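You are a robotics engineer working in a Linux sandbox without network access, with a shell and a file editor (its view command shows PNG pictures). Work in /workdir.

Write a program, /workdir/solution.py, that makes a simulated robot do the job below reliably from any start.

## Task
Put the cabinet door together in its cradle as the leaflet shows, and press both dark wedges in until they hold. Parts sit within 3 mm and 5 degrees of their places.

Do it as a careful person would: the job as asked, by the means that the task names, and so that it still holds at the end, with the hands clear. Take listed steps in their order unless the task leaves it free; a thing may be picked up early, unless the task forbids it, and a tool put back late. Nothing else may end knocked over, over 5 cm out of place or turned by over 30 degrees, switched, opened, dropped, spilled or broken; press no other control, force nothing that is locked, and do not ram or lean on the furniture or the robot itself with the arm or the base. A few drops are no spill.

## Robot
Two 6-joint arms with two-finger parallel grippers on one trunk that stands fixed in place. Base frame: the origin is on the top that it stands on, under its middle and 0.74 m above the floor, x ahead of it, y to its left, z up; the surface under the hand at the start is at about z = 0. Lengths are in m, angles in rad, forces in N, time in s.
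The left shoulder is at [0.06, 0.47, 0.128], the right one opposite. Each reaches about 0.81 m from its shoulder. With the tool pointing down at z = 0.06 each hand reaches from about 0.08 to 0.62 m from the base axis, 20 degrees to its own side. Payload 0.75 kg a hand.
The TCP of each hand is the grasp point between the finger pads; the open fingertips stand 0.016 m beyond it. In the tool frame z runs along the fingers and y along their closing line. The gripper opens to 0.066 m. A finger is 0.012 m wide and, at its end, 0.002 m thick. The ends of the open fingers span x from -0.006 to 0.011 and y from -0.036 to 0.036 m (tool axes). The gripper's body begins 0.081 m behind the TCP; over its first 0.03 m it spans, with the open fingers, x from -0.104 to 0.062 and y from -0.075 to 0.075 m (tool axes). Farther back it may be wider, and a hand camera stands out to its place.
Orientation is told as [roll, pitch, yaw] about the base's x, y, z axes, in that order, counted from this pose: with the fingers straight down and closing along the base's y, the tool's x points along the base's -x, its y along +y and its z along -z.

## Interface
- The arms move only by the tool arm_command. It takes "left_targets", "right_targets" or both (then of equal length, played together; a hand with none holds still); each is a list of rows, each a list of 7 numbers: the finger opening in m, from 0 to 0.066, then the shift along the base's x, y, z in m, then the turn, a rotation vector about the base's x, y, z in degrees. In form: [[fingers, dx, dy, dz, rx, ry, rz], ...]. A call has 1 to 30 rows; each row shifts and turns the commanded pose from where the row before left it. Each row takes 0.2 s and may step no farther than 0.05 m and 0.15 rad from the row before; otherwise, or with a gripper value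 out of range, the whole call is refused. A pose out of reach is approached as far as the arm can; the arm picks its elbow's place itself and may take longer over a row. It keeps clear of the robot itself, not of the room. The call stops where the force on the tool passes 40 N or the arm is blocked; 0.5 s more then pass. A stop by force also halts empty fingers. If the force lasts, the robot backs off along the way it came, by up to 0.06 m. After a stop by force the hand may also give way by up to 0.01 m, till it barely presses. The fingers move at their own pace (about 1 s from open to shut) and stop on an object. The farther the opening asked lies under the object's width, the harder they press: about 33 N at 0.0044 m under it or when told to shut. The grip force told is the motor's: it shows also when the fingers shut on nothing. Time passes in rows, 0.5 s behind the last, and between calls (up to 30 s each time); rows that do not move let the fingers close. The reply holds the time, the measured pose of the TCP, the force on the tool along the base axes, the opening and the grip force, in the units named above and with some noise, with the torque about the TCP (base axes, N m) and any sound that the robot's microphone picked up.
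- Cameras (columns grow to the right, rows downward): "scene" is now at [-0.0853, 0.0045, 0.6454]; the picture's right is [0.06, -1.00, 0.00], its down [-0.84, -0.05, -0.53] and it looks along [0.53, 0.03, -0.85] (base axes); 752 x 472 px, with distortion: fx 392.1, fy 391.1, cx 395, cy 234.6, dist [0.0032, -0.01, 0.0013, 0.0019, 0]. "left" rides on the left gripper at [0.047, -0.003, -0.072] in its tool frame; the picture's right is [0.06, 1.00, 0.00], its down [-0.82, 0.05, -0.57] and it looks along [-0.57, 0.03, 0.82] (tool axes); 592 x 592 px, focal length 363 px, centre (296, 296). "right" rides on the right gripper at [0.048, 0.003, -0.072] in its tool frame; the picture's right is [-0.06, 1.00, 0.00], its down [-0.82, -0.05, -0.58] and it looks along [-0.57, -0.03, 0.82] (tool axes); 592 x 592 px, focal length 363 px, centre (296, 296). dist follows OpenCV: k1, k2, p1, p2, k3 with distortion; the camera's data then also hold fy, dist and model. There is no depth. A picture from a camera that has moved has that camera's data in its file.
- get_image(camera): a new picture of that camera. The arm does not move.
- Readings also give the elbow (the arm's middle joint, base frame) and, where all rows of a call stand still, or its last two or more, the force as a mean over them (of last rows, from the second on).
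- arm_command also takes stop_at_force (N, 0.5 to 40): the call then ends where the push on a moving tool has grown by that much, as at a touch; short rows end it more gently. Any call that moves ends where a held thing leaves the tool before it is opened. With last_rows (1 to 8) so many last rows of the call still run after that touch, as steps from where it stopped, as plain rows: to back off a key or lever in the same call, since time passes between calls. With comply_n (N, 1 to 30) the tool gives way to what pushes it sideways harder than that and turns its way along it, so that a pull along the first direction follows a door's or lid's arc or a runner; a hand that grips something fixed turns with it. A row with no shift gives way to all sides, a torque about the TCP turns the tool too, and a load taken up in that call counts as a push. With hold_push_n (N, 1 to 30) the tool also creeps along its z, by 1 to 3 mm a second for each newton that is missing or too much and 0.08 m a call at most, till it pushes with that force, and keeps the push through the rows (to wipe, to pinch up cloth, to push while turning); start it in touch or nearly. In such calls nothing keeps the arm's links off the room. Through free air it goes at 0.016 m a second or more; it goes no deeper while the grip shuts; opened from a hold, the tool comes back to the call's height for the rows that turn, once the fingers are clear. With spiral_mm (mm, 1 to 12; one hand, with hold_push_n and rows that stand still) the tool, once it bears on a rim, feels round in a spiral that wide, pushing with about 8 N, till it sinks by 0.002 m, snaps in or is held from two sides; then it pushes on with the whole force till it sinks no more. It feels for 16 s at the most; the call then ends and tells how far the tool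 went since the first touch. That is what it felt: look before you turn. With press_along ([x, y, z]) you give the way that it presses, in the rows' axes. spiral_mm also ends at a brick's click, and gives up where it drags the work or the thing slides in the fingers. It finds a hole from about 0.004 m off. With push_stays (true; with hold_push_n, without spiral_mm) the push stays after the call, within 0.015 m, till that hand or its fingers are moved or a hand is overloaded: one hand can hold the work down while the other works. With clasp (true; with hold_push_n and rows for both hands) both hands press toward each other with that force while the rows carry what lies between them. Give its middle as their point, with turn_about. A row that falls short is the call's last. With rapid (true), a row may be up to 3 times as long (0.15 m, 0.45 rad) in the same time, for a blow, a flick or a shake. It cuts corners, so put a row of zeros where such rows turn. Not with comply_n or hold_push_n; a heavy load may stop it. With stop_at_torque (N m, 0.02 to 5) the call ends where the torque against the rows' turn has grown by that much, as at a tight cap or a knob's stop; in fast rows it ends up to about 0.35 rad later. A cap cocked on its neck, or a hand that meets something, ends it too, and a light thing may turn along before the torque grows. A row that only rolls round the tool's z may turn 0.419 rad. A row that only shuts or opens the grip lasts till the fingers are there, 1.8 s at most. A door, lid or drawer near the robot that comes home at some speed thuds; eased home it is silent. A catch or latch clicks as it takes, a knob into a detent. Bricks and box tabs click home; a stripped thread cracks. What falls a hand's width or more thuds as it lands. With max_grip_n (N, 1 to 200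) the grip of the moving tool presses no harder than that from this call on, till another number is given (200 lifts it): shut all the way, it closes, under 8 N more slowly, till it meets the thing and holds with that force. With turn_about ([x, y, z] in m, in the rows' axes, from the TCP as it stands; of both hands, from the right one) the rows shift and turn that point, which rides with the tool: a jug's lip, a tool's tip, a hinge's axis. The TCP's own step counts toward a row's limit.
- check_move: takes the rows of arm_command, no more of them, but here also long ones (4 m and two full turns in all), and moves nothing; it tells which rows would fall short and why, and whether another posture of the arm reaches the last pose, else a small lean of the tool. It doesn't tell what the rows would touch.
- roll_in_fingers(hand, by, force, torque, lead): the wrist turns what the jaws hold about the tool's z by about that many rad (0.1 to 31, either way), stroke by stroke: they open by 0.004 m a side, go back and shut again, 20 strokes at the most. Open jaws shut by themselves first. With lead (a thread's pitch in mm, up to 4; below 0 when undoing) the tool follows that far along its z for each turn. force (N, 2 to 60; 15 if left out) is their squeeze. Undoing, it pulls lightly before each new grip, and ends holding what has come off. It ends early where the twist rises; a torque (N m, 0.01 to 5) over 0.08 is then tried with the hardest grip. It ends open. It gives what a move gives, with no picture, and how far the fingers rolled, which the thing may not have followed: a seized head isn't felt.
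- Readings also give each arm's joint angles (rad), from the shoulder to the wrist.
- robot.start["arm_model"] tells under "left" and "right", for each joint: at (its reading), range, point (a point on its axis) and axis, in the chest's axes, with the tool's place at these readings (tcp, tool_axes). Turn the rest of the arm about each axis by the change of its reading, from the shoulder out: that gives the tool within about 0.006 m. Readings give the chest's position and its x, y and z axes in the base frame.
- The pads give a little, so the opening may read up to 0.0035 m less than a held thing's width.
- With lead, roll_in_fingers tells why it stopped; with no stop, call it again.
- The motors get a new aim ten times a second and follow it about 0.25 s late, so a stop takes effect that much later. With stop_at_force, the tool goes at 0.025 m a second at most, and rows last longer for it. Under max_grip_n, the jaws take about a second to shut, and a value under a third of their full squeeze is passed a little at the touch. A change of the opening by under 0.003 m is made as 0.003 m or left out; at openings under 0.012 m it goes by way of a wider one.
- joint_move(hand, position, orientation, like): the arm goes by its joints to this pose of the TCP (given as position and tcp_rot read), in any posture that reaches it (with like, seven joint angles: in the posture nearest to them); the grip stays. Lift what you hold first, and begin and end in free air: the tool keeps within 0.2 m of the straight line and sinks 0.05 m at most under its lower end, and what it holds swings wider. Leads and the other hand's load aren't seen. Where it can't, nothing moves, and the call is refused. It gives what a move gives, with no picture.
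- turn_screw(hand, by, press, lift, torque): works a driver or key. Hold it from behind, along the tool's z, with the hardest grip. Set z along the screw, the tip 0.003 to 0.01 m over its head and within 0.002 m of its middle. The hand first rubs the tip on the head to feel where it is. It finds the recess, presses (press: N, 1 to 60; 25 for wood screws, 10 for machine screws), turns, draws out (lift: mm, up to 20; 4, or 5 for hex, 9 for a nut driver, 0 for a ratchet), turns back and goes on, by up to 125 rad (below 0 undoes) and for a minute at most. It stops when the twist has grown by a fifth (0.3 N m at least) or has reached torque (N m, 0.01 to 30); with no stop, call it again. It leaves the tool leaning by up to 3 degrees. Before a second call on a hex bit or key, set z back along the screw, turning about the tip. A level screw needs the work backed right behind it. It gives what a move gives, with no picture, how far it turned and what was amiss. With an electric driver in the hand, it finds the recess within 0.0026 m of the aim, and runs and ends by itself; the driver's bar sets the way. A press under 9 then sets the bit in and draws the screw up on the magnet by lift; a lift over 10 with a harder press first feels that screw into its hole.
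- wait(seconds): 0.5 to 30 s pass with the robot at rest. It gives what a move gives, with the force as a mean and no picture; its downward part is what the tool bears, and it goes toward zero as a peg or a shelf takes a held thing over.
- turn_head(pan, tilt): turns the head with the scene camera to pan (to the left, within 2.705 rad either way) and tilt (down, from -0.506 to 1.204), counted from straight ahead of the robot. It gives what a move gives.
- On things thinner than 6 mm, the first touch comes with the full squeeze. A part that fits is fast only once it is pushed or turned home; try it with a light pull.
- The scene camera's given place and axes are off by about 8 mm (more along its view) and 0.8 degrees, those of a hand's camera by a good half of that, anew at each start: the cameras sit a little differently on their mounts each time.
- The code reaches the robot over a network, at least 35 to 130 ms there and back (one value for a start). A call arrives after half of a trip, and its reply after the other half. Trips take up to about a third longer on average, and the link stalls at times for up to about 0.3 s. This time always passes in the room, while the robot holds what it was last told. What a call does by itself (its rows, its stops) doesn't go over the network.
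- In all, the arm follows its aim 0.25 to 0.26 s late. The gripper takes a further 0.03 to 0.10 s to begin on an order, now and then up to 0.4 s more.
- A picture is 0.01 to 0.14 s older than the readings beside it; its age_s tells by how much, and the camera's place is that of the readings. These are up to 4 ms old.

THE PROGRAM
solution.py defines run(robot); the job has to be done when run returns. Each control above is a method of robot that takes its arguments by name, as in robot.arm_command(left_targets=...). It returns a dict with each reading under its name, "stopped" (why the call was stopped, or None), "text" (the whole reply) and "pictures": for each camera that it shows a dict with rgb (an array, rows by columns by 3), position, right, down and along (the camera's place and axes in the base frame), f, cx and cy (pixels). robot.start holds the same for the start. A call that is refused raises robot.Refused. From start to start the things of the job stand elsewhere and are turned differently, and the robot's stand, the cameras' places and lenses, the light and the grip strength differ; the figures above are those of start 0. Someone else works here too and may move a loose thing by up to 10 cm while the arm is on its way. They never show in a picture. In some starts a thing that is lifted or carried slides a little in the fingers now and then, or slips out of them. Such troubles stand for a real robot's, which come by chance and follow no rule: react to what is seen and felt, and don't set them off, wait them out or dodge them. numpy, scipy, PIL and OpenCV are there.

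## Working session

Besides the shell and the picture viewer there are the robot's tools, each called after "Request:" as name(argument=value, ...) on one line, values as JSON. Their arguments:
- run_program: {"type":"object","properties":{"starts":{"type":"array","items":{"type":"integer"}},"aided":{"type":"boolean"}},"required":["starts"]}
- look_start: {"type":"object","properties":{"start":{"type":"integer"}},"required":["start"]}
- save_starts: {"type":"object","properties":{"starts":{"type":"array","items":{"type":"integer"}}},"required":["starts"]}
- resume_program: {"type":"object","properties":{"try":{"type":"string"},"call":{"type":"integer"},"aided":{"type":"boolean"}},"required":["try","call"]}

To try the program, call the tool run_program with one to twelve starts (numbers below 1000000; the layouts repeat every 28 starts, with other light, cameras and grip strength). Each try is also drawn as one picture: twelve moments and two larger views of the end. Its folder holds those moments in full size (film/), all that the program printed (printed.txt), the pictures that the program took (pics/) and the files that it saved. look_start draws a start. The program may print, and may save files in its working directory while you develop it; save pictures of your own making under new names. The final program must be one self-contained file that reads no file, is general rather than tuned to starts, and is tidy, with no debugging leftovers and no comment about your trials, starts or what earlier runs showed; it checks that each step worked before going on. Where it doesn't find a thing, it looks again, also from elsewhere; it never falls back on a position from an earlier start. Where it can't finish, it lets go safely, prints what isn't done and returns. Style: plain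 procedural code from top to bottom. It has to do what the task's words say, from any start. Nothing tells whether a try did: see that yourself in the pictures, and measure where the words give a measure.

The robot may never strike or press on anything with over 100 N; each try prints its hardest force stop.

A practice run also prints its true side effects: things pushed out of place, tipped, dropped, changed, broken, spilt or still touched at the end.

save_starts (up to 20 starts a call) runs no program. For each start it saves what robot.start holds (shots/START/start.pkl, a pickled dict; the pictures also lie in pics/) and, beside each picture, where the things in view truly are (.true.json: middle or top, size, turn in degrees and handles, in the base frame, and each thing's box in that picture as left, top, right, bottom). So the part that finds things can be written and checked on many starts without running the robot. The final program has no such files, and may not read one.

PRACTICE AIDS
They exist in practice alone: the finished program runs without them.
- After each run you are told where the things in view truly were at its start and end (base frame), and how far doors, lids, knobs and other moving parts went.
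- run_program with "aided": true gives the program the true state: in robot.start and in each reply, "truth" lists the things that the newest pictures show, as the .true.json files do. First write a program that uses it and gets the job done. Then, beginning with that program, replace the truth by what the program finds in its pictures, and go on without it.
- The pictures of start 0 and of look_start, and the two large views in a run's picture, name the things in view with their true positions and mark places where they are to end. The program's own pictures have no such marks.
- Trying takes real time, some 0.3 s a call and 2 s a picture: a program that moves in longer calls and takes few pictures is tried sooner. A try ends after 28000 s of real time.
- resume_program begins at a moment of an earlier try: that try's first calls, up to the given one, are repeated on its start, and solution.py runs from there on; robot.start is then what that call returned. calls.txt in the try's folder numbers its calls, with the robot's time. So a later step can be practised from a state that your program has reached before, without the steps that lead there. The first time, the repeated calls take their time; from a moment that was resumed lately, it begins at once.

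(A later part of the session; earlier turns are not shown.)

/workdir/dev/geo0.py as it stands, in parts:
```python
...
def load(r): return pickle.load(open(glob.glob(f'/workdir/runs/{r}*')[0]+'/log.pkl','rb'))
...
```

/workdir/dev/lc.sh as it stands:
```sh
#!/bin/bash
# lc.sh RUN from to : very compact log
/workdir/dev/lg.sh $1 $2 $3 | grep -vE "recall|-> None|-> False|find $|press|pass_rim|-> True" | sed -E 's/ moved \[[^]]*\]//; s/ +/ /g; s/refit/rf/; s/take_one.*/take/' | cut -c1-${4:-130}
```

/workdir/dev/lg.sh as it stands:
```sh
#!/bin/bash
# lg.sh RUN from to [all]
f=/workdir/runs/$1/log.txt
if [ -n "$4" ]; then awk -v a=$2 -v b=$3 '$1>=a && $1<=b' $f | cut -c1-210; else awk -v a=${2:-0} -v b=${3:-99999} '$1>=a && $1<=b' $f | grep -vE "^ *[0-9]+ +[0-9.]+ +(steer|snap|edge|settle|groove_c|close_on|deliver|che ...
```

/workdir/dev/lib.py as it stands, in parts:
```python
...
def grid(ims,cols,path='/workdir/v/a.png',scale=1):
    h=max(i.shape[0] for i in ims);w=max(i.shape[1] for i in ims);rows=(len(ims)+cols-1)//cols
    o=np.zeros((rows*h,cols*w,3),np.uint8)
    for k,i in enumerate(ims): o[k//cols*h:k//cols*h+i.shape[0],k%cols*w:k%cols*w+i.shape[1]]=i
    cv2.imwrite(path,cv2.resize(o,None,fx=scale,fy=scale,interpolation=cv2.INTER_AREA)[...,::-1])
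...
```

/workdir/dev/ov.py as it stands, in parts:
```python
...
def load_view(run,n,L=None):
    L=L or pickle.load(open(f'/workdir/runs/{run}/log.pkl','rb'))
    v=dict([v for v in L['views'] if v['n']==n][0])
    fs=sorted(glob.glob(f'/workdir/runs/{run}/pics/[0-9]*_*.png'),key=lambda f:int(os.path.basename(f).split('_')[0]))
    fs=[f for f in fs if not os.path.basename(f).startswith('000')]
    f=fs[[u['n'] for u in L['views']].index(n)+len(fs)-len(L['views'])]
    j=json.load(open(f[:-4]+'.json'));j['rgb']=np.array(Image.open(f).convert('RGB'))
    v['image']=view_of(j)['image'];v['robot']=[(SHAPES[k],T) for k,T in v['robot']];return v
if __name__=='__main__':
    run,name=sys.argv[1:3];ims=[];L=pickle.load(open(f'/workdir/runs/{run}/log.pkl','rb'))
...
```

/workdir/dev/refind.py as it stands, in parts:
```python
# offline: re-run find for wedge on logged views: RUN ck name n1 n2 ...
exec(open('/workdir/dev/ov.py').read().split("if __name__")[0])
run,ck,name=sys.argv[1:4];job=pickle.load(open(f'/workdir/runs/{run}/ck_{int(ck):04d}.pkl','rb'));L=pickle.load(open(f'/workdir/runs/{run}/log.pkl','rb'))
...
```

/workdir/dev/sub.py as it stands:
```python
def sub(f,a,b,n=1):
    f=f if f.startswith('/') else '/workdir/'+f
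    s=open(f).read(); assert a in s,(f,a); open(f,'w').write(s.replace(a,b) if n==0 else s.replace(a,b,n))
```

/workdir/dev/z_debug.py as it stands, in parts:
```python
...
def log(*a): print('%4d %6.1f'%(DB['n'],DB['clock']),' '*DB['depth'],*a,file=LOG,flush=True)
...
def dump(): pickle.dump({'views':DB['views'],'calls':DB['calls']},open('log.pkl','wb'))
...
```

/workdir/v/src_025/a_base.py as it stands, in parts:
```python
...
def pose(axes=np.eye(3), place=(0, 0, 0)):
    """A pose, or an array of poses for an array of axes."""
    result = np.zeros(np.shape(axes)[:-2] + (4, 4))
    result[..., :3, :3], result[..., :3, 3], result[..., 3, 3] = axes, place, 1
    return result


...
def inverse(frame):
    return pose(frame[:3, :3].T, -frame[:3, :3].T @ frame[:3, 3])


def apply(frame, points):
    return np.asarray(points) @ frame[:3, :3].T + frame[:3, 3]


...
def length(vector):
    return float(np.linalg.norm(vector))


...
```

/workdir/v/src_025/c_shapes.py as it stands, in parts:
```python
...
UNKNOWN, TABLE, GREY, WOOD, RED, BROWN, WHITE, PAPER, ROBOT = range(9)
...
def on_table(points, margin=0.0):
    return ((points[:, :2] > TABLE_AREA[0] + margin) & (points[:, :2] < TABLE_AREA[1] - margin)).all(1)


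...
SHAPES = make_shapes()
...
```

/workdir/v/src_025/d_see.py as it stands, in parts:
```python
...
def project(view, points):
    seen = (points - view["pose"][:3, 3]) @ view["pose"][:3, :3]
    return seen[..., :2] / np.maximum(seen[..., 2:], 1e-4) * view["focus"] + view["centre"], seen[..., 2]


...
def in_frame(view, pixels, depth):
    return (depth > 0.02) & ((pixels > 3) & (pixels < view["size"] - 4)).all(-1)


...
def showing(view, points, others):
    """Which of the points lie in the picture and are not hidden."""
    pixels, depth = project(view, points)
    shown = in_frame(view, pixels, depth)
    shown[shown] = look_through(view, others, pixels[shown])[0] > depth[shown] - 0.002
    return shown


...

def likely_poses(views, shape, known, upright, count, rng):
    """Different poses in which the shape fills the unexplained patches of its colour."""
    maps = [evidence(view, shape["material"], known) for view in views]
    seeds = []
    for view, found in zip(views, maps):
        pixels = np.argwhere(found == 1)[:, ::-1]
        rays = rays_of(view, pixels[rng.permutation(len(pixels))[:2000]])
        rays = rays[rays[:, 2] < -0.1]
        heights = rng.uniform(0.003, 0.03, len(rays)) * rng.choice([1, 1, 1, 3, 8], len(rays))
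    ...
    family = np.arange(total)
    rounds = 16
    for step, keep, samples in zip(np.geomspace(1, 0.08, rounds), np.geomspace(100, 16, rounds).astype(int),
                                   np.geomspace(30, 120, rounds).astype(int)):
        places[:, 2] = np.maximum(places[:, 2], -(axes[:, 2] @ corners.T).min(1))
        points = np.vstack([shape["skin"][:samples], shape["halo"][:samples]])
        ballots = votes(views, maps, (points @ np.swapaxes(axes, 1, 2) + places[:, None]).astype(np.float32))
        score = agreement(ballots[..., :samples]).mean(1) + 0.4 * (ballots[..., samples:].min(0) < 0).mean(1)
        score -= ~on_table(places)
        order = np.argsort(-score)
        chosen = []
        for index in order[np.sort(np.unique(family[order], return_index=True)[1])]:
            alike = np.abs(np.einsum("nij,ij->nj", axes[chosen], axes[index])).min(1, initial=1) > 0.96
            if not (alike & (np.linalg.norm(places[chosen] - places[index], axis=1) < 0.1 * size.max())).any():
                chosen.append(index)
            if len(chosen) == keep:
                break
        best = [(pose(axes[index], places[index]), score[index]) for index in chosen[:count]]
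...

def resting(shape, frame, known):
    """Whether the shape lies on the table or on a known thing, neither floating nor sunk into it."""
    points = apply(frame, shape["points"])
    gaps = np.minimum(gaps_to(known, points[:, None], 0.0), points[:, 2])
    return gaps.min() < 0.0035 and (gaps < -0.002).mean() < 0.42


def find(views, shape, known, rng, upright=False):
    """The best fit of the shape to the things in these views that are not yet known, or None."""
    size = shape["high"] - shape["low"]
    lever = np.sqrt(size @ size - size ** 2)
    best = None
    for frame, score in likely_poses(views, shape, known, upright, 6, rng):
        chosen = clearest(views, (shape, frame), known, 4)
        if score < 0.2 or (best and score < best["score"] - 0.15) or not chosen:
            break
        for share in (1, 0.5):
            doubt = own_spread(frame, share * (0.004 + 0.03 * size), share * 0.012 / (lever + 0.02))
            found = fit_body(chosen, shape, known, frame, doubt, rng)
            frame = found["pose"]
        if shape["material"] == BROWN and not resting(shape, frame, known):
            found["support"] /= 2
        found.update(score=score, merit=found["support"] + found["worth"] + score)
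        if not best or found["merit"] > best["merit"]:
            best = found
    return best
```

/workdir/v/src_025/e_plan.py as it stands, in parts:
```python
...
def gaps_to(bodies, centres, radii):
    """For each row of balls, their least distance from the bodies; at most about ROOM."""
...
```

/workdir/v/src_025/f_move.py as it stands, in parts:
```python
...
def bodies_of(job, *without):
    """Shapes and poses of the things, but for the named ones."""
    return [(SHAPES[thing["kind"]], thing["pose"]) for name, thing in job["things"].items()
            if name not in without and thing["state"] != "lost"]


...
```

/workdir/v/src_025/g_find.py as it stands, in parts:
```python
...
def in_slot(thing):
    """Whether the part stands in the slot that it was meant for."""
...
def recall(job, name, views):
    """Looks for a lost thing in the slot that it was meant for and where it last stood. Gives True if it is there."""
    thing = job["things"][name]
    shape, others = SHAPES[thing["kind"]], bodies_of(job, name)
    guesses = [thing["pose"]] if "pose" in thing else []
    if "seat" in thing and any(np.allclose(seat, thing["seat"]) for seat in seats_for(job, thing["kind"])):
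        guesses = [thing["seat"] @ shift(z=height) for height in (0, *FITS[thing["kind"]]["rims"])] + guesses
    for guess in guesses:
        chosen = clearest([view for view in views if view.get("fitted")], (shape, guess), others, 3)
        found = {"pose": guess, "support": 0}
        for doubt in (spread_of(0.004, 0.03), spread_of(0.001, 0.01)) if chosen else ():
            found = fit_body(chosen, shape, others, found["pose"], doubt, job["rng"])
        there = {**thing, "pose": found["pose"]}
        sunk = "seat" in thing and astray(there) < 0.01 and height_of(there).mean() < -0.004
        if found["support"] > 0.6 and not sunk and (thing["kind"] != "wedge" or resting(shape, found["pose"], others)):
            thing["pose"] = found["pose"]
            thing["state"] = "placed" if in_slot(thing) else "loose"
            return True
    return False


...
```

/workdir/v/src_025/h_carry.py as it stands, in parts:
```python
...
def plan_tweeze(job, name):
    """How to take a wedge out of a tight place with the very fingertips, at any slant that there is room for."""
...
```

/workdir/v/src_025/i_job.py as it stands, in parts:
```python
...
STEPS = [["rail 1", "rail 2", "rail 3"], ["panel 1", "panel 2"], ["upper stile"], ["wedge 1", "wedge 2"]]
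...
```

Request:
run_program(starts=[130,131,132,133,134,135,136,137,138,139,140,141])

```text
start 130: the program ran to its end; ended at 1368 s after 1252 calls; force stops 0; side effects: none; picture: runs/025_start130/film.png
truly, at the start (base frame, m): upper stile middle [0.107, 0.049, 0.023], turned -95.0 degrees; end rail middle [0.5, 0.352, 0.01], turned 173.0 degrees; middle rail middle [0.202, 0.005, 0.01], turned -6.0 degrees; end rail middle [0.389, 0.472, 0.023], turned 99.0 degrees; raised panel middle [0.334, -0.3, 0.074], turned -90.0 degrees; raised panel middle [0.398, -0.3, 0.074], turned -90.0 degrees; dark wedge middle [0.25, -0.258, 0.028], turned -90.0 degrees; dark wedge middle [0.25, -0.302, 0.028], turned -90.0 degrees; lower stile middle [0.315, 0.03, 0.035], turned -90.0 degrees
truly, at the end (base frame, m): upper stile middle [0.315, 0.031, 0.2], turned -90.0 degrees; end rail middle [0.314, 0.181, 0.117], turned -90.0 degrees; middle rail middle [0.315, 0.031, 0.117], turned 90.0 degrees; end rail middle [0.315, -0.12, 0.117], turned 90.0 degrees; raised panel middle [0.315, -0.045, 0.116], turned -90.0 degrees; raised panel middle [0.314, 0.105, 0.116], turned 90.0 degrees; dark wedge middle [0.315, -0.138, 0.216], turned -90.0 degrees; dark wedge middle [0.314, 0.2, 0.216], turned 90.0 degrees
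Trouble: the middle rail slipped out of the hand.
Trouble: the rail slipped out of the hand.
Trouble: the upper stile slipped out of the hand.
Trouble: the upper stile slipped out of the hand.
Trouble: test drop.
Trouble: test drop.
Trouble: the wedge slipped out of the hand.
The door is together and both wedges hold.
calls 1239 clock 1367 real 2087 cpu 131

start 131: the program ran to its end; ended at 1120 s after 1066 calls; force stops 0; side effects: none; picture: runs/025_start131/film.png
truly, at the start (base frame, m): upper stile middle [0.232, 0.028, 0.023], turned -92.0 degrees; end rail middle [0.471, 0.111, 0.01], turned 24.0 degrees; middle rail middle [0.471, 0.2, 0.02], turned -114.0 degrees; end rail middle [0.128, 0.017, 0.01], turned 179.0 degrees; raised panel middle [0.334, -0.35, 0.074], turned -90.0 degrees; raised panel middle [0.398, -0.35, 0.074], turned -90.0 degrees; dark wedge middle [0.25, -0.308, 0.028], turned -90.0 degrees; dark wedge middle [0.25, -0.352, 0.028], turned -90.0 degrees; lower stile middle [0.315, -0.02, 0.035], turned -90.0 degrees; door leaflet middle [0.69, -0.033, 0.133], turned -89.0 degrees
truly, at the end (base frame, m): upper stile middle [0.315, -0.02, 0.2], turned -90.0 degrees; end rail middle [0.315, 0.131, 0.117], turned -90.0 degrees; middle rail middle [0.315, -0.019, 0.117], turned -90.0 degrees; end rail middle [0.315, -0.169, 0.117], turned 90.0 degrees; raised panel middle [0.315, -0.094, 0.116], turned -90.0 degrees; raised panel middle [0.315, 0.056, 0.116], turned 90.0 degrees; dark wedge middle [0.315, -0.189, 0.216], turned -88.0 degrees; dark wedge middle [0.315, 0.149, 0.216], turned 90.0 degrees
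Trouble: test drop.
Trouble: test drop.
The door is together and both wedges hold.
calls 1055 clock 1120 real 1951 cpu 148

start 132: the program ran to its end; ended at 1076 s after 991 calls; force stops 0; side effects: none; picture: runs/025_start132/film.png
truly, at the start (base frame, m): upper stile middle [0.192, 0.03, 0.023], turned -90.0 degrees; end rail middle [0.093, 0.079, 0.01], turned 3.0 degrees; middle rail middle [0.296, 0.455, 0.01], turned 58.0 degrees; end rail middle [0.403, 0.191, 0.01], turned -29.0 degrees; raised panel middle [0.284, -0.3, 0.074], turned -90.0 degrees; raised panel middle [0.348, -0.3, 0.074], turned -90.0 degrees; dark wedge middle [0.2, -0.258, 0.028], turned -90.0 degrees; dark wedge middle [0.2, -0.302, 0.028], turned -90.0 degrees; lower stile middle [0.265, 0.03, 0.035], turned -90.0 degrees; door leaflet middle [0.627, -0.058, 0.133], turned -86.0 degrees
truly, at the end (base frame, m): upper stile middle [0.265, 0.03, 0.2], turned -90.0 degrees; end rail middle [0.265, -0.12, 0.117], turned 90.0 degrees; middle rail middle [0.265, 0.03, 0.117], turned 90.0 degrees; end rail middle [0.265, 0.18, 0.117], turned -90.0 degrees; raised panel middle [0.265, -0.045, 0.116], turned -90.0 degrees; raised panel middle [0.265, 0.105, 0.116], turned -90.0 degrees; dark wedge middle [0.304, -0.208, 0.005], turned -143.0 degrees; dark wedge middle [0.265, 0.199, 0.216], turned -91.0 degrees
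Trouble: test drop.
Trouble: test drop.
Trouble: the wedge is not where it was.
Trouble: the wedge lies where the fingers can't take it.
Trouble: the wedge lies where the fingers can't take it.
Trouble: the wedge lies where the fingers can't take it.
Trouble: the wedge lies where the fingers can't take it.
Trouble: the wedge lies where the fingers can't take it.
Trouble: the wedge lies where the fingers can't take it.
Trouble: the wedge lies where the fingers can't take it.
Not done: wedge 1.
calls 981 clock 1076 real 1791 cpu 174

start 133: the program ran to its end; ended at 995 s after 956 calls; force stops 0; side effects: none; picture: runs/025_start133/film.png
truly, at the start (base frame, m): upper stile middle [0.176, 0.057, 0.023], turned 79.0 degrees; end rail middle [0.446, 0.398, 0.01], turned -102.0 degrees; middle rail middle [0.435, 0.212, 0.01], turned 156.0 degrees; end rail middle [0.445, -0.067, 0.01], turned 163.0 degrees; raised panel middle [0.334, -0.3, 0.074], turned -90.0 degrees; raised panel middle [0.398, -0.3, 0.074], turned -90.0 degrees; dark wedge middle [0.25, -0.258, 0.028], turned -90.0 degrees; dark wedge middle [0.25, -0.302, 0.028], turned -90.0 degrees; lower stile middle [0.315, 0.03, 0.035], turned -90.0 degrees; door leaflet middle [0.641, 0.16, 0.133], turned -93.0 degrees
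truly, at the end (base frame, m): upper stile middle [0.315, 0.029, 0.2], turned 90.0 degrees; end rail middle [0.315, 0.18, 0.117], turned -90.0 degrees; middle rail middle [0.315, 0.03, 0.117], turned 90.0 degrees; end rail middle [0.315, -0.12, 0.117], turned 90.0 degrees; raised panel middle [0.315, -0.045, 0.116], turned -90.0 degrees; raised panel middle [0.315, 0.104, 0.116], turned 90.0 degrees; dark wedge middle [0.315, 0.199, 0.216], turned -89.0 degrees; dark wedge middle [0.315, -0.14, 0.216], turned -89.0 degrees
Trouble: the wedge slipped out of the hand.
Trouble: test drop.
The door is together and both wedges hold.
calls 946 clock 995 real 1705 cpu 102

start 134: the program ran to its end; ended at 998 s after 902 calls; force stops 0; side effects: none; picture: runs/025_start134/film.png
truly, at the start (base frame, m): upper stile middle [0.474, -0.108, 0.023], turned 117.0 degrees; end rail middle [0.125, 0.316, 0.01], turned 110.0 degrees; middle rail middle [0.533, 0.206, 0.01], turned -3.0 degrees; end rail middle [0.301, 0.127, 0.073], turned -179.0 degrees; raised panel middle [0.334, -0.4, 0.074], turned -90.0 degrees; raised panel middle [0.398, -0.4, 0.074], turned -90.0 degrees; dark wedge middle [0.25, -0.358, 0.028], turned -90.0 degrees; dark wedge middle [0.25, -0.402, 0.028], turned -90.0 degrees; lower stile middle [0.315, -0.07, 0.035], turned -90.0 degrees; door leaflet middle [0.684, -0.07, 0.133], turned -90.0 degrees
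truly, at the end (base frame, m): upper stile middle [0.315, -0.07, 0.2], turned 90.0 degrees; end rail middle [0.316, -0.22, 0.117], turned 90.0 degrees; middle rail middle [0.315, -0.07, 0.117], turned -90.0 degrees; end rail middle [0.315, 0.08, 0.117], turned -90.0 degrees; raised panel middle [0.315, -0.145, 0.116], turned -90.0 degrees; raised panel middle [0.315, 0.005, 0.116], turned 90.0 degrees; dark wedge middle [0.315, -0.239, 0.216], turned 91.0 degrees; dark wedge middle [0.315, 0.099, 0.216], turned 90.0 degrees
Trouble: test drop.
Trouble: test drop.
The door is together and both wedges hold.
calls 890 clock 998 real 1702 cpu 109

start 135: the program ran to its end; ended at 966 s after 856 calls; force stops 0; side effects: none; picture: runs/025_start135/film.png
truly, at the start (base frame, m): upper stile middle [0.378, 0.068, 0.023], turned -107.0 degrees; end rail middle [0.013, 0.119, 0.01], turned 105.0 degrees; middle rail middle [0.392, 0.345, 0.01], turned -25.0 degrees; end rail middle [0.128, 0.167, 0.017], turned 12.0 degrees; raised panel middle [0.234, -0.3, 0.074], turned -90.0 degrees; raised panel middle [0.298, -0.3, 0.074], turned -90.0 degrees; dark wedge middle [0.15, -0.258, 0.028], turned -90.0 degrees; dark wedge middle [0.15, -0.302, 0.028], turned -90.0 degrees; lower stile middle [0.215, 0.03, 0.035], turned -90.0 degrees; door leaflet middle [0.582, -0.004, 0.133], turned -89.0 degrees
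truly, at the end (base frame, m): upper stile middle [0.215, 0.03, 0.2], turned 90.0 degrees; end rail middle [0.215, -0.12, 0.117], turned 90.0 degrees; middle rail middle [0.215, 0.03, 0.117], turned 90.0 degrees; end rail middle [0.215, 0.18, 0.117], turned -90.0 degrees; raised panel middle [0.215, -0.046, 0.116], turned -90.0 degrees; raised panel middle [0.215, 0.106, 0.116], turned 90.0 degrees; dark wedge middle [0.187, -0.27, 0.005], turned -101.0 degrees; dark wedge middle [0.157, -0.161, 0.004], turned -17.0 degrees
Trouble: the wedge is not where it was.
Trouble: test drop.
Trouble: the wedge is not where it was.
Trouble: test drop.
Trouble: the wedge lies where the fingers can't take it.
Trouble: the wedge lies where the fingers can't take it.
Trouble: the wedge lies where the fingers can't take it.
Trouble: the wedge lies where the fingers can't take it.
Trouble: the wedge lies where the fingers can't take it.
Trouble: the wedge lies where the fingers can't take it.
Trouble: the wedge lies where the fingers can't take it.
Not done: wedge 1, wedge 2.
calls 847 clock 966 real 1635 cpu 187

start 136: the program ran to its end; ended at 1063 s after 987 calls; force stops 0; side effects: none; picture: runs/025_start136/film.png
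truly, at the start (base frame, m): upper stile middle [0.412, -0.113, 0.023], turned 109.0 degrees; end rail middle [0.329, 0.378, 0.01], turned 176.0 degrees; middle rail middle [0.123, -0.121, 0.01], turned -153.0 degrees; end rail middle [0.166, 0.123, 0.034], turned 100.0 degrees; raised panel middle [0.284, -0.4, 0.074], turned -90.0 degrees; raised panel middle [0.348, -0.4, 0.074], turned -90.0 degrees; dark wedge middle [0.2, -0.358, 0.028], turned -90.0 degrees; dark wedge middle [0.2, -0.402, 0.028], turned -90.0 degrees; lower stile middle [0.265, -0.07, 0.035], turned -90.0 degrees
truly, at the end (base frame, m): upper stile middle [0.265, -0.069, 0.2], turned 90.0 degrees; end rail middle [0.265, -0.219, 0.117], turned 90.0 degrees; middle rail middle [0.265, -0.069, 0.117], turned -90.0 degrees; end rail middle [0.265, 0.081, 0.117], turned -90.0 degrees; raised panel middle [0.265, -0.145, 0.116], turned 90.0 degrees; raised panel middle [0.265, 0.006, 0.116], turned -90.0 degrees; dark wedge middle [0.265, -0.238, 0.216], turned 89.0 degrees; dark wedge middle [0.265, 0.1, 0.216], turned 91.0 degrees
Trouble: test drop.
Trouble: test drop.
The door is together and both wedges hold.
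calls 976 clock 1063 real 1765 cpu 148

start 137: the program ran to its end; ended at 1409 s after 1221 calls; force stops 0; side effects: none; picture: runs/025_start137/film.png
truly, at the start (base frame, m): upper stile middle [0.147, 0.115, 0.023], turned 107.0 degrees; end rail middle [0.521, 0.3, 0.01], turned 47.0 degrees; middle rail middle [0.444, 0.054, 0.01], turned 151.0 degrees; end rail middle [0.39, 0.475, 0.01], turned -96.0 degrees; raised panel middle [0.334, -0.3, 0.074], turned -90.0 degrees; raised panel middle [0.398, -0.3, 0.074], turned -90.0 degrees; dark wedge middle [0.25, -0.258, 0.028], turned -90.0 degrees; dark wedge middle [0.25, -0.302, 0.028], turned -90.0 degrees; lower stile middle [0.315, 0.03, 0.035], turned -90.0 degrees; door leaflet middle [0.602, -0.07, 0.133], turned -98.0 degrees
truly, at the end (base frame, m): upper stile middle [0.315, 0.03, 0.2], turned 90.0 degrees; end rail middle [0.315, -0.12, 0.117], turned 90.0 degrees; middle rail middle [0.315, 0.029, 0.117], turned 90.0 degrees; end rail middle [0.315, 0.179, 0.117], turned -90.0 degrees; raised panel middle [0.315, -0.046, 0.116], turned -90.0 degrees; raised panel middle [0.315, 0.103, 0.116], turned 90.0 degrees; dark wedge middle [0.315, -0.139, 0.216], turned 89.0 degrees; dark wedge middle [0.315, 0.199, 0.216], turned 90.0 degrees
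Trouble: a move was stopped: stopped in row 7 (left hand): the held thing left the tool; the commanded pose is now the measured one.
Trouble: the rail slipped out of the hand.
Trouble: test drop.
Trouble: test drop.
Trouble: the wedge slipped out of the hand.
Trouble: the left arm can't follow a straight line here.
Trouble: the wedge is not where it was.
Trouble: the fingers did not get hold of the wedge.
Trouble: the wedge has shifted.
Trouble: the wedge is not where it was.
Trouble: the right arm can't follow a straight line here.
The door is together and both wedges hold.
calls 1204 clock 1409 real 2276 cpu 182

start 138: the program ran to its end; ended at 1237 s after 1094 calls; force stops 0; side effects: none; picture: runs/025_start138/film.png
truly, at the start (base frame, m): upper stile middle [0.199, -0.026, 0.023], turned -93.0 degrees; end rail middle [0.191, 0.223, 0.026], turned 131.0 degrees; middle rail middle [0.165, 0.261, 0.01], turned 85.0 degrees; end rail middle [0.429, 0.121, 0.01], turned 164.0 degrees; raised panel middle [0.334, -0.3, 0.074], turned -90.0 degrees; raised panel middle [0.398, -0.3, 0.074], turned -90.0 degrees; dark wedge middle [0.25, -0.258, 0.028], turned -90.0 degrees; dark wedge middle [0.25, -0.302, 0.028], turned -90.0 degrees; lower stile middle [0.315, 0.03, 0.035], turned -90.0 degrees; door leaflet middle [0.608, 0.092, 0.133], turned -82.0 degrees
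truly, at the end (base frame, m): upper stile middle [0.315, 0.03, 0.2], turned -90.0 degrees; end rail middle [0.315, -0.12, 0.117], turned 90.0 degrees; middle rail middle [0.315, 0.03, 0.117], turned 90.0 degrees; end rail middle [0.315, 0.18, 0.117], turned -90.0 degrees; raised panel middle [0.315, -0.046, 0.116], turned -90.0 degrees; raised panel middle [0.315, 0.105, 0.116], turned -90.0 degrees; dark wedge middle [0.315, 0.199, 0.216], turned 89.0 degrees; dark wedge middle [0.315, -0.139, 0.216], turned -92.0 degrees
Trouble: a move was stopped: stopped in row 6 (left hand): the held thing left the tool; the commanded pose is now the measured one.
Trouble: the rail slipped out of the hand.
Trouble: test drop.
Trouble: test drop.
Trouble: a move was stopped: stopped (right hand): the held thing left the tool; the commanded pose is now the measured one.
Trouble: the wedge slipped out of the hand.
The door is together and both wedges hold.
calls 1088 clock 1237 real 1925 cpu 143

start 139: the program ran to its end; ended at 1122 s after 1042 calls; force stops 0; side effects: none; picture: runs/025_start139/film.png
truly, at the start (base frame, m): upper stile middle [0.195, 0.052, 0.023], turned -101.0 degrees; end rail middle [0.388, 0.106, 0.038], turned 97.0 degrees; middle rail middle [0.382, 0.041, 0.01], turned 4.0 degrees; end rail middle [0.486, 0.194, 0.01], turned 19.0 degrees; raised panel middle [0.334, -0.3, 0.074], turned -90.0 degrees; raised panel middle [0.398, -0.3, 0.074], turned -90.0 degrees; dark wedge middle [0.25, -0.258, 0.028], turned -90.0 degrees; dark wedge middle [0.25, -0.302, 0.028], turned -90.0 degrees; lower stile middle [0.315, 0.03, 0.035], turned -90.0 degrees; door leaflet middle [0.674, 0.095, 0.133], turned -91.0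 degrees
truly, at the end (base frame, m): upper stile middle [0.315, 0.03, 0.2], turned 90.0 degrees; end rail middle [0.315, 0.18, 0.117], turned -90.0 degrees; middle rail middle [0.315, 0.03, 0.117], turned 90.0 degrees; end rail middle [0.315, -0.12, 0.117], turned 90.0 degrees; raised panel middle [0.315, -0.045, 0.116], turned -90.0 degrees; raised panel middle [0.315, 0.105, 0.116], turned 90.0 degrees; dark wedge middle [0.314, 0.199, 0.216], turned 90.0 degrees; dark wedge middle [0.315, -0.139, 0.216], turned 90.0 degrees
Trouble: test drop.
Trouble: test drop.
Trouble: the wedge is not where it was.
The door is together and both wedges hold.
calls 1036 clock 1122 real 1827 cpu 116

start 140: the program ran to its end; ended at 1316 s after 1182 calls; force stops 0; side effects: none; picture: runs/025_start140/film.png
truly, at the start (base frame, m): upper stile middle [0.475, 0.137, 0.023], turned -100.0 degrees; end rail middle [0.448, 0.208, 0.043], turned 74.0 degrees; middle rail middle [0.187, 0.164, 0.01], turned 46.0 degrees; end rail middle [0.315, 0.41, 0.01], turned 78.0 degrees; raised panel middle [0.334, -0.3, 0.074], turned -90.0 degrees; raised panel middle [0.398, -0.3, 0.074], turned -90.0 degrees; dark wedge middle [0.25, -0.258, 0.028], turned -90.0 degrees; dark wedge middle [0.25, -0.302, 0.028], turned -90.0 degrees; lower stile middle [0.315, 0.03, 0.035], turned -90.0 degrees; door leaflet middle [0.642, 0.056, 0.133], turned -90.0 degrees
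truly, at the end (base frame, m): upper stile middle [0.315, 0.029, 0.2], turned -90.0 degrees; end rail middle [0.315, -0.121, 0.117], turned 90.0 degrees; middle rail middle [0.315, 0.03, 0.117], turned 90.0 degrees; end rail middle [0.315, 0.18, 0.117], turned -90.0 degrees; raised panel middle [0.315, -0.045, 0.116], turned -90.0 degrees; raised panel middle [0.315, 0.104, 0.116], turned -90.0 degrees; dark wedge middle [0.314, -0.137, 0.229], turned 0.0 degrees; dark wedge middle [0.315, 0.198, 0.216], turned 90.0 degrees
Trouble: test drop.
Trouble: test drop.
Trouble: the wedge is not where it was.
Trouble: the wedge is not where it was.
Trouble: the wedge is not where it was.
Trouble: the wedge is not where it was.
Trouble: the wedge is not where it was.
Trouble: the wedge is not where it was.
Trouble: the wedge is not where it was.
Not done: wedge 1.
calls 1169 clock 1316 real 2057 cpu 162

start 141: the program ran to its end; ended at 1597 s after 1392 calls; force stops 3, the hardest at 53 N; side effects: door rail holder is still touched; picture: runs/025_start141/film.png
truly, at the start (base frame, m): upper stile middle [0.483, -0.077, 0.023], turned 104.0 degrees; end rail middle [0.159, 0.121, 0.01], turned 34.0 degrees; middle rail middle [0.33, 0.458, 0.01], turned 66.0 degrees; end rail middle [0.477, 0.244, 0.01], turned 161.0 degrees; raised panel middle [0.334, -0.3, 0.074], turned -90.0 degrees; raised panel middle [0.398, -0.3, 0.074], turned -90.0 degrees; dark wedge middle [0.25, -0.258, 0.028], turned -90.0 degrees; dark wedge middle [0.25, -0.302, 0.028], turned -90.0 degrees; lower stile middle [0.315, 0.03, 0.035], turned -90.0 degrees; door leaflet middle [0.675, 0.024, 0.133], turned -85.0 degrees
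truly, at the end (base frame, m): upper stile middle [0.315, 0.03, 0.2], turned 90.0 degrees; end rail middle [0.315, -0.12, 0.117], turned 90.0 degrees; middle rail middle [0.315, 0.03, 0.117], turned 90.0 degrees; end rail middle [0.315, 0.18, 0.117], turned -90.0 degrees; raised panel middle [0.315, -0.045, 0.116], turned -90.0 degrees; raised panel middle [0.315, 0.106, 0.116], turned 90.0 degrees; dark wedge middle [0.315, -0.137, 0.228], turned 180.0 degrees; dark wedge middle [0.315, 0.199, 0.216], turned -90.0 degrees; lower stile middle [0.315, 0.03, 0.035], turned -90.0 degrees
Trouble: the rail is not where it was.
Trouble: test drop.
Trouble: test drop.
Trouble: the wedge is not where it was.
Trouble: the wedge is not where it was.
Trouble: the wedge is not where it was.
Trouble: the wedge is not where it was.
Trouble: the wedge is not where it was.
Trouble: the wedge is not where it was.
Trouble: the wedge is not where it was.
Trouble: the wedge has shifted.
Trouble: the wedge is not where it was.
Trouble: a move was stopped: stopped in row 3 (left hand): the force on the tool passed its limit at 53 N (the readings are from after the stop); the commanded pose is now the measured one.
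Trouble: a move was stopped: stopped (left hand): the force on the tool passed its limit at 44 N (the readings are from after the stop); the commanded pose is now the measured one.
stop: a move was stopped: stopped in row 3 (left hand): the force on the tool passed its limit at 52 N (the readings are from after the stop); the commanded pose is now the measured one
calls 1381 clock 1596 real 2498 cpu 227
```

```bash
cd /workdir && export OMP_NUM_THREADS=1 OPENBLAS_NUM_THREADS=1; for r in 132 135; do python - <<EOF
exec(open('/workdir/dev/lib.py').read())
job=pickle.load(open(sorted(glob.glob('/workdir/runs/025_start$r/ck_*'))[-1],'rb'))
for n in STEPS[3]:
    t=job['things'][n]
    if t['state']=='placed': continue
    L=inverse(job['jig'])@t['pose'];P=apply(t['pose'],SHAPES['wedge']['points'])
    print($r,n,t['state'],t['tumbled'],t['misses'],t['moves'],(L[:3,3]*1000).round(),'axis',L[:3,2].round(2),'x',L[:3,0].round(2),'low %.1f'%(P[:,2].min()*1000),[(k,round(gaps_to([(SHAPES[u['kind']],u['pose'])],P[None],0.)[0]*1000)) for k,u in job['things'].items() if k!=n and gaps_to([(SHAPES[u['kind']],u['pose'])],P[None],0.)[0]<.03])
    _h=holds
    def holds(arm,tools,w,way,b):
        r=_h(arm,tools,w,way,b);print('  ',arm['hand'][0],len(tools),len(r[0]),end='');return r
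    p=plan_tweeze(job,n);holds=_h;print(p and p['cost'])
EOF
done
```

```text
132 wedge 1 loose False 0 7 [ 478. -487.   -1.] axis [ 0.04  0.99 -0.1 ] x [ 0.94 -0.01  0.34] low -10.0 []
   l 0 0   r 0 0   l 0 0   r 0 0   l 0 0   r 0 0   l 0 0   r 0 0   l 0 0   r 0 0   l 0 0   r 0 0None
135 wedge 1 loose False 0 3 [  81. -403.    5.] axis [-1.    0.02  0.03] x [ 0.02 -0.39  0.92] low -0.0 [('panel rack', -7), ('wedge 2', 6)]
   l 0 0   r 0 0   l 0 0   r 0 0   l 0 0   r 0 0   l 0 0   r 0 0   l 0 0   r 0 0   l 0 0   r 0 0None
135 wedge 2 loose False 0 4 [ 103. -368.    5.] axis [-0.06  1.    0.01] x [-0.29 -0.01 -0.96] low 0.3 [('panel rack', -7), ('wedge 1', 6)]
   l 0 0   r 0 0   l 0 0   r 0 0   l 0 0   r 0 0   l 0 0   r 0 0   l 0 0   r 0 0   l 0 0   r 0 0None
```

```bash
cd /workdir && export OMP_NUM_THREADS=1 OPENBLAS_NUM_THREADS=1; for r in 132 135; do a=$(grep -m1 "TEST DROP" runs/025_start$r/log.txt | awk '{print $1}'); echo == $r; dev/lc.sh 025_start$r $a 9999 110 | grep -E "DROP|score|TROUBLE|pick|put|drag" | uniq -f1 | head -16; grep -E "recall" -A1 runs/025_start$r/log.txt | grep -E "loose|placed" | cut -c1-40; done
```

```text
== 132
654 TEST DROP
655 TROUBLE test drop
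668 -> score 0.75 s0.33 w0.72 n6 [ 726.49 -457.25 12.64]
674 -> score 0.84 s0.64 w0.44 n22 [ 703.53 -253.3 8.05]
676 pick wedge 2 right clx ap[ 0. -0.1 -1. ] pin[ 0 0 14] cost 0.3
696 put wedge 2 right seat [ 263.68 -127.3 215.5 ] cost 0.0
700 TEST DROP
701 TROUBLE test drop
715 -> score 1.02 s0.81 w0.51 n59 [215.2 -96.77 2.4 ]
730 TROUBLE the wedge is not where it was
740 -> score 0.78 s0.71 w0.62 n11 [ 732.75 -461.23 7.16]
774 pick wedge 2 right clz ap[ 0.9 -0.4 -0. ] pin[-5 5 0] cost -4.1
808 pick wedge 2 right cly ap[ 0.9 -0. -0.5] pin[-6 0 14] cost 1.8
829 put wedge 2 right seat [ 263.68 -127.3 215.5 ] cost 0.1
878 pick wedge 2 left clx ap[ 0. 0.8 -0.6] pin[ 0 0 19] cost 0.7
897 put wedge 2 left seat [265.15 209.69 215.5 ] cost 0.0
== 135
683 TEST DROP
684 TROUBLE test drop
698 -> score 0.90 s0.10 w0.10 n66 [ 200.95 -257.93 100.71]
702 -> score 0.83 s0.30 w0.19 n17 [ 212.04 -223.04 25.46]
708 -> score 0.85 s0.59 w0.37 n150 [ 287.65 -287.43 52.28]
728 TROUBLE the wedge is not where it was
744 -> score 0.91 s0.37 w0.38 n43 [ 290.82 -329.15 33.65]
750 -> score 0.92 s0.28 w0.18 n58 [ 296.15 -347.31 46.49]
754 -> score 0.85 s0.34 w0.25 n84 [ 293.2 -321.88 32.98]
760 -> score 0.86 s0.83 w0.57 n32 [ 304.42 -336.9 7.8 ]
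762 pick wedge 1 right clx ap[ 0. 0. -1.] pin[ 0 0 17] cost 0.4
782 put wedge 1 right seat [ 204.13 -135.77 215.5 ] cost 0.0
784 TEST DROP
785 TROUBLE test drop
799 -> score 0.97 s0.17 w0.20 n26 [ 278.98 -365.06 31.48]
805 -> score 0.93 s0.70 w0.44 n24 [ 280.98 -372.37 6.1 ]
 656  669.3   -> loose
```

```bash
cd /workdir && export OMP_NUM_THREADS=1 OPENBLAS_NUM_THREADS=1; cat > dev/spot.py <<'EOF'
# crops round a world point in all views in a call range: RUN from to x y z(mm, program frame)
exec(open('/workdir/dev/ov.py').read().split("if __name__")[0])
ims=[]
for spec in sys.argv[1:]:
    run,a,b,*p=spec.split(',');p=np.array(p,float)/1000;L=pickle.load(open(f'/workdir/runs/{run}/log.pkl','rb'))
    for u in L['views']:
        if int(a)<=u['n']<=int(b):
            c,d=project(u,p)
            if not in_frame(u,c,d): continue
            v=load_view(run,u['n'],L);r=.06*v['focus']/d;s=120/r
            im=cv2.warpAffine(np.clip(v['image'],0,255).astype(np.uint8),np.array([[s,0,120-s*c[0]],[0,s,120-s*c[1]]]),(240,240))
            cv2.circle(im,(120,120),3,(0,255,0),1);cv2.putText(im,'%d%s'%(u['n'],u['camera'][0]),(2,14),0,.5,(0,255,0));ims.append(im)
grid(ims,min(len(ims),6))
EOF
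python dev/spot.py 025_start132,655,740,732,-461,7 025_start135,684,760,304,-337,8
```

```text
(no output)
```

View /workdir/v/a.png

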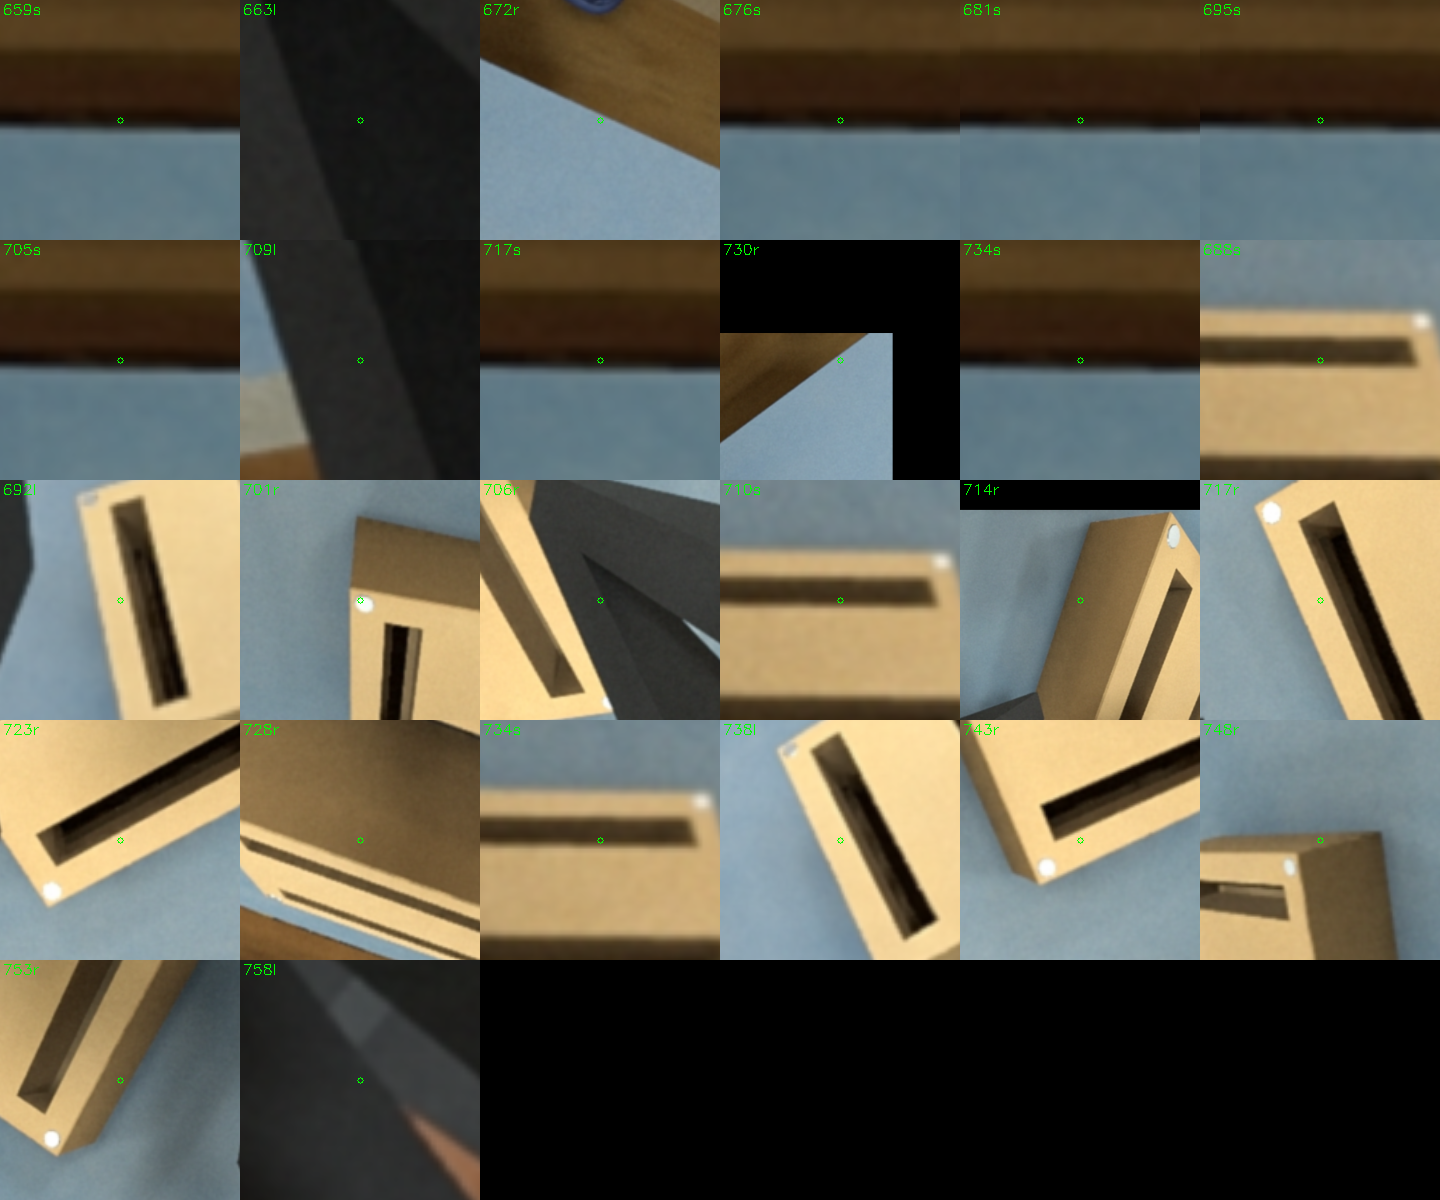

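```bash
cd /workdir && export OMP_NUM_THREADS=1 OPENBLAS_NUM_THREADS=1; cat > dev/wcases.py <<'EOF'
# collect wedge searches: (run,name,view numbers,truth)
exec(open('/workdir/dev/lib.py').read());import re
END={'025_start132':[(.304,-.208,.265,.03)],'025_start135':[(.187,-.27,.215,.03),(.157,-.161,.215,.03)]}
cases=[]
for d in sorted(glob.glob('/workdir/runs/02[035]_start*')):
    run=os.path.basename(d);lines=[(int(l.split()[0]),' '.join(l.split()[2:])) for l in open(d+'/log.txt') if l.split() and l.split()[0].isdigit()]
    if not any(t=='find wedge' for n,t in lines): continue
    L=pickle.load(open(d+'/log.pkl','rb'));V={v['n']:v for v in L['views']}
    drops=[n for n,t in lines if t.startswith('TROUBLE') and ('test drop' in t or 'wedge slipped' in t)]
    for a in drops:
        before=[v for v in L['views'] if v['n']>a]
        if not before: continue
        lost=[k for k in STEPS[3] if before[0]['things'][k]['state']=='lost']
        if not lost: continue
        name=lost[0];truth=None;end=99999
        for i,(n,t) in enumerate(lines):
            if n>a and t.startswith('pick '+name):
                seg=[x for x in lines[i:i+40]];rf=[m for m,u in seg if u.startswith('refit '+name+' 1')]
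                ok=[m for m,u in seg if u.startswith('-> width')];bad=[m for m,u in seg if u.startswith('TROUBLE')]
                if rf and ok and (not bad or bad[0]>ok[0]): truth=V[rf[0]]['things'][name]['pose'];end=n
                break
        nxt=min([n for n,t in lines if n>a and t.startswith(('pick','drag'))]+[99999])
        ns=[v['n'] for v in before if v['n']<=nxt]
        T=[truth[:3,3]] if truth is not None else []
        if run in END:
            J=before[0]['things']['cradle']['pose'];T+=[apply(J,[x-cx,y-cy,.004]) for x,y,cx,cy in END[run]]
        cases.append(dict(run=run,name=name,ns=ns,truth=T,things=before[0]['things']))
        print(run[1:3],run[9:],name[-1],a,len(ns),(before[0]['things'][name]['pose'][:3,3]*1000).round().astype(int),[(t*1000).round().astype(int).tolist() for t in T])
pickle.dump(cases,open('/workdir/v/wcases.pkl','wb'))
EOF
python dev/wcases.py
```

```text
23 114 1 755 4 [ 323 -257  189] []
23 117 2 817 6 [ 299 -275  114] []
23 118 2 719 6 [ 220 -230  227] []
23 119 1 653 4 [ 147 -284   97] []
23 119 2 695 9 [ 143 -339   87] []
23 120 1 785 7 [ 155 -141  214] [[155, -131, 3]]
23 124 1 648 7 [ 343 -274  258] []
23 124 2 773 3 [ 309 -187  258] [[310, -187, 217]]
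23 125 1 743 7 [ 292 -224  283] [[269, -316, 4]]
23 126 2 768 7 [ 232 -403   71] [[232, -403, 27]]
25 130 1 840 8 [ 271 -237  184] [[277, -310, 16]]
25 130 2 900 6 [ 244 -312   71] [[245, -313, 28]]
25 130 1 1121 6 [ 304 -202  357] [[218, -145, 4]]
25 131 1 663 4 [ 268 -283  153] [[270, -296, 4]]
25 131 2 705 9 [ 309 -201  415] [[445, -185, 3]]
25 132 1 655 5 [ 243 -147  288] [[302, -197, 4]]
25 132 2 701 18 [ 257 -140  299] [[216, -97, 3], [302, -197, 4]]
25 133 1 615 4 [ 129 -207  240] [[43, -255, 4]]
25 133 2 655 9 [ 272 -265  173] [[277, -338, 3]]
25 134 1 624 6 [ 265 -351   93] [[267, -351, 45]]
25 134 2 771 6 [ 252 -405   70] [[252, -406, 27]]
25 135 2 684 18 [ 191 -154  293] [[174, -267, 4], [146, -157, 4]]
25 135 1 785 13 [ 156 -213  179] [[174, -267, 4], [146, -157, 4]]
25 136 1 652 4 [ 220 -351   93] [[239, -368, 4]]
25 136 2 695 6 [ 188 -244  233] [[152, -238, 4]]
25 137 1 642 4 [ 292 -252  102] [[289, -294, 3]]
25 137 2 679 6 [ 260 -291  114] [[278, -300, 9]]
25 137 1 924 9 [ 230 -106  204] []
25 138 1 710 6 [ 243 -258   85] [[251, -200, 3]]
25 138 2 758 6 [ 273 -287  133] [[278, -389, 2]]
25 139 1 627 6 [ 237 -262  107] [[237, -264, 46]]
25 139 2 861 10 [ 303 -142  324] []
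25 140 1 683 4 [ 276 -217  257] [[263, -203, 2]]
25 140 2 732 3 [ 313 -130  256] [[314, -130, 217]]
25 141 1 638 4 [ 282 -180  485] []
25 141 2 679 6 [ 204 -296  104] [[228, -333, 4]]
```

```bash
cd /workdir && export OMP_NUM_THREADS=1 OPENBLAS_NUM_THREADS=1; python - <<'EOF'
exec(open('dev/sub.py').read())
s=open('src/d_see.py').read()
i=s.index('def resting(');j=s.index('def find(')
s=s[:i]+s[j:]
s=s.replace('''def likely_poses(''','''def resting(shape, frames, known):
    """Which of these poses of a small thing lie on the table or on a known body, and not inside one."""
    points = shape["points"][::4] @ np.swapaxes(frames[:, :3, :3], 1, 2) + frames[:, None, :3, 3]
    lowest = points[..., 2].min(1)
    result = (np.minimum(gaps_to(known, points, 0.0), lowest) < 0.004) & (lowest > -0.004)
    for body, frame in known:
        local = apply(inverse(frame), frames[:, :3, 3])
        result &= ~((local > body["low"]) & (local < body["high"])).all(1) | (body["material"] == PAPER)
    return result & on_table(frames[:, :3, 3], 0.03)


def likely_poses(''')
s=s.replace('''        score -= ~on_table(places)
''','''        score -= ~(resting(shape, pose(axes, places), known) if shape["material"] == BROWN else on_table(places))
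''')
s=s.replace('not resting(shape, frame, known)','not resting(shape, frame[None], known)[0]')
open('src/d_see.py','w').write(s)
sub('src/g_find.py','''        if found["support"] > 0.6 and not sunk and (thing["kind"] != "wedge" or resting(shape, found["pose"], others)):
''','''        adrift = thing["kind"] == "wedge" and not in_slot(there) and not resting(shape, found["pose"][None], others)[0]
        if found["support"] > 0.6 and not sunk and not adrift:
''')
EOF
cat > dev/wbench.py <<'EOF'
exec(open('/workdir/dev/ov.py').read().split("if __name__")[0])
cases=[c for c in pickle.load(open('/workdir/v/wcases.pkl','rb')) if c['truth'] and c['truth'][0][2]<.2];part=int(sys.argv[1]);rows=[]
for c in cases[part::2]:
    L=pickle.load(open(f"/workdir/runs/{c['run']}/log.pkl",'rb'));vs=[load_view(c['run'],n,L) for n in c['ns'][:9]];job={'things':c['things']};known=bodies_of(job);out=[]
    for k in sorted({3,4,min(6,len(vs)),len(vs)}):
        if k>len(vs): continue
        r=find(vs[:k],SHAPES['wedge'],known,np.random.default_rng(k))
        vis=sum(showing(v,np.array(c['truth'])+[0,0,.004],known).any() for v in vs[:k])
        if not r: out.append('%d/%d -'%(vis,k));continue
        d=min(length(r['pose'][:3,3]-t) for t in c['truth'])*1000
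        out.append('%d/%d %s%.0f:%.0f,%.0f,%d'%(vis,k,'T' if d<12 else 'N' if d<40 else 'F',d,r['score']*100,r['support']*100,r['count']))
    print(c['run'][9:],' | '.join(out),flush=True)
EOF
(python dev/wbench.py 0 > v/b0.txt &  python dev/wbench.py 1 > v/b1.txt; wait); cat v/b0.txt v/b1.txt
```

```text
120 3/3 F191:93,0,0 | 3/4 F224:91,14,19 | 4/6 F234:88,13,39 | 5/7 F608:84,23,40
126 3/3 N14:99,50,55 | 4/4 T1:95,81,61 | 6/6 T1:92,87,101 | 7/7 T1:100,86,114
130 3/3 F104:84,24,31 | 4/4 T1:84,92,47 | 6/6 T0:96,86,91
131 3/3 T1:103,88,65 | 4/4 T1:98,90,84
132 1/3 T3:79,64,33 | 1/4 F404:85,74,40 | 2/5 F404:80,60,50
133 3/3 T1:113,90,59 | 4/4 T1:108,82,104
134 3/3 T0:107,91,71 | 4/4 T0:108,87,84 | 6/6 T1:113,89,175
135 3/3 F535:91,0,0 | 4/4 F531:84,0,0 | 5/6 F543:86,44,24 | 6/9 F690:80,13,28
136 3/3 T1:98,81,54 | 4/4 T0:97,74,66
137 3/3 T2:108,60,64 | 4/4 T1:106,81,82
138 3/3 F148:96,59,14 | 4/4 F223:97,40,49 | 6/6 F225:87,30,125
139 3/3 T0:98,88,61 | 4/4 T1:100,83,81 | 6/6 T0:102,95,174
141 3/3 T2:92,80,90 | 4/4 T1:87,76,92 | 6/6 T0:94,88,118
125 3/3 F80:92,37,55 | 4/4 F102:95,41,85 | 5/6 F81:94,81,59 | 6/7 F80:88,36,74
130 3/3 - | 4/4 T0:101,81,76 | 4/6 T1:96,68,89 | 6/8 T0:106,86,103
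130 3/3 F372:85,0,26 | 4/4 T0:99,63,87 | 6/6 T2:103,76,163
131 1/3 T4:84,49,36 | 1/4 T1:82,91,32 | 3/6 T1:102,90,145 | 6/9 T1:110,73,171
132 3/3 T1:102,83,60 | 4/4 T1:107,88,83 | 4/6 T2:100,87,87 | 5/9 T1:101,89,95
133 3/3 T1:103,77,72 | 4/4 T1:107,87,59 | 4/6 T1:105,86,104 | 5/9 T0:103,80,62
134 3/3 N12:92,58,49 | 4/4 T2:89,70,50 | 6/6 T1:93,94,123
135 3/3 - | 4/4 T1:91,71,99 | 5/6 F697:87,32,28 | 5/9 F546:92,0,0
136 3/3 T1:108,94,66 | 4/4 T1:110,91,76 | 5/6 T0:109,95,115
137 3/3 T0:80,79,67 | 4/4 T0:74,55,86 | 6/6 T1:92,75,147
138 3/3 T3:96,86,84 | 4/4 T2:86,85,86 | 5/6 T1:96,86,71
140 3/3 T2:97,75,54 | 4/4 T5:91,76,118
```

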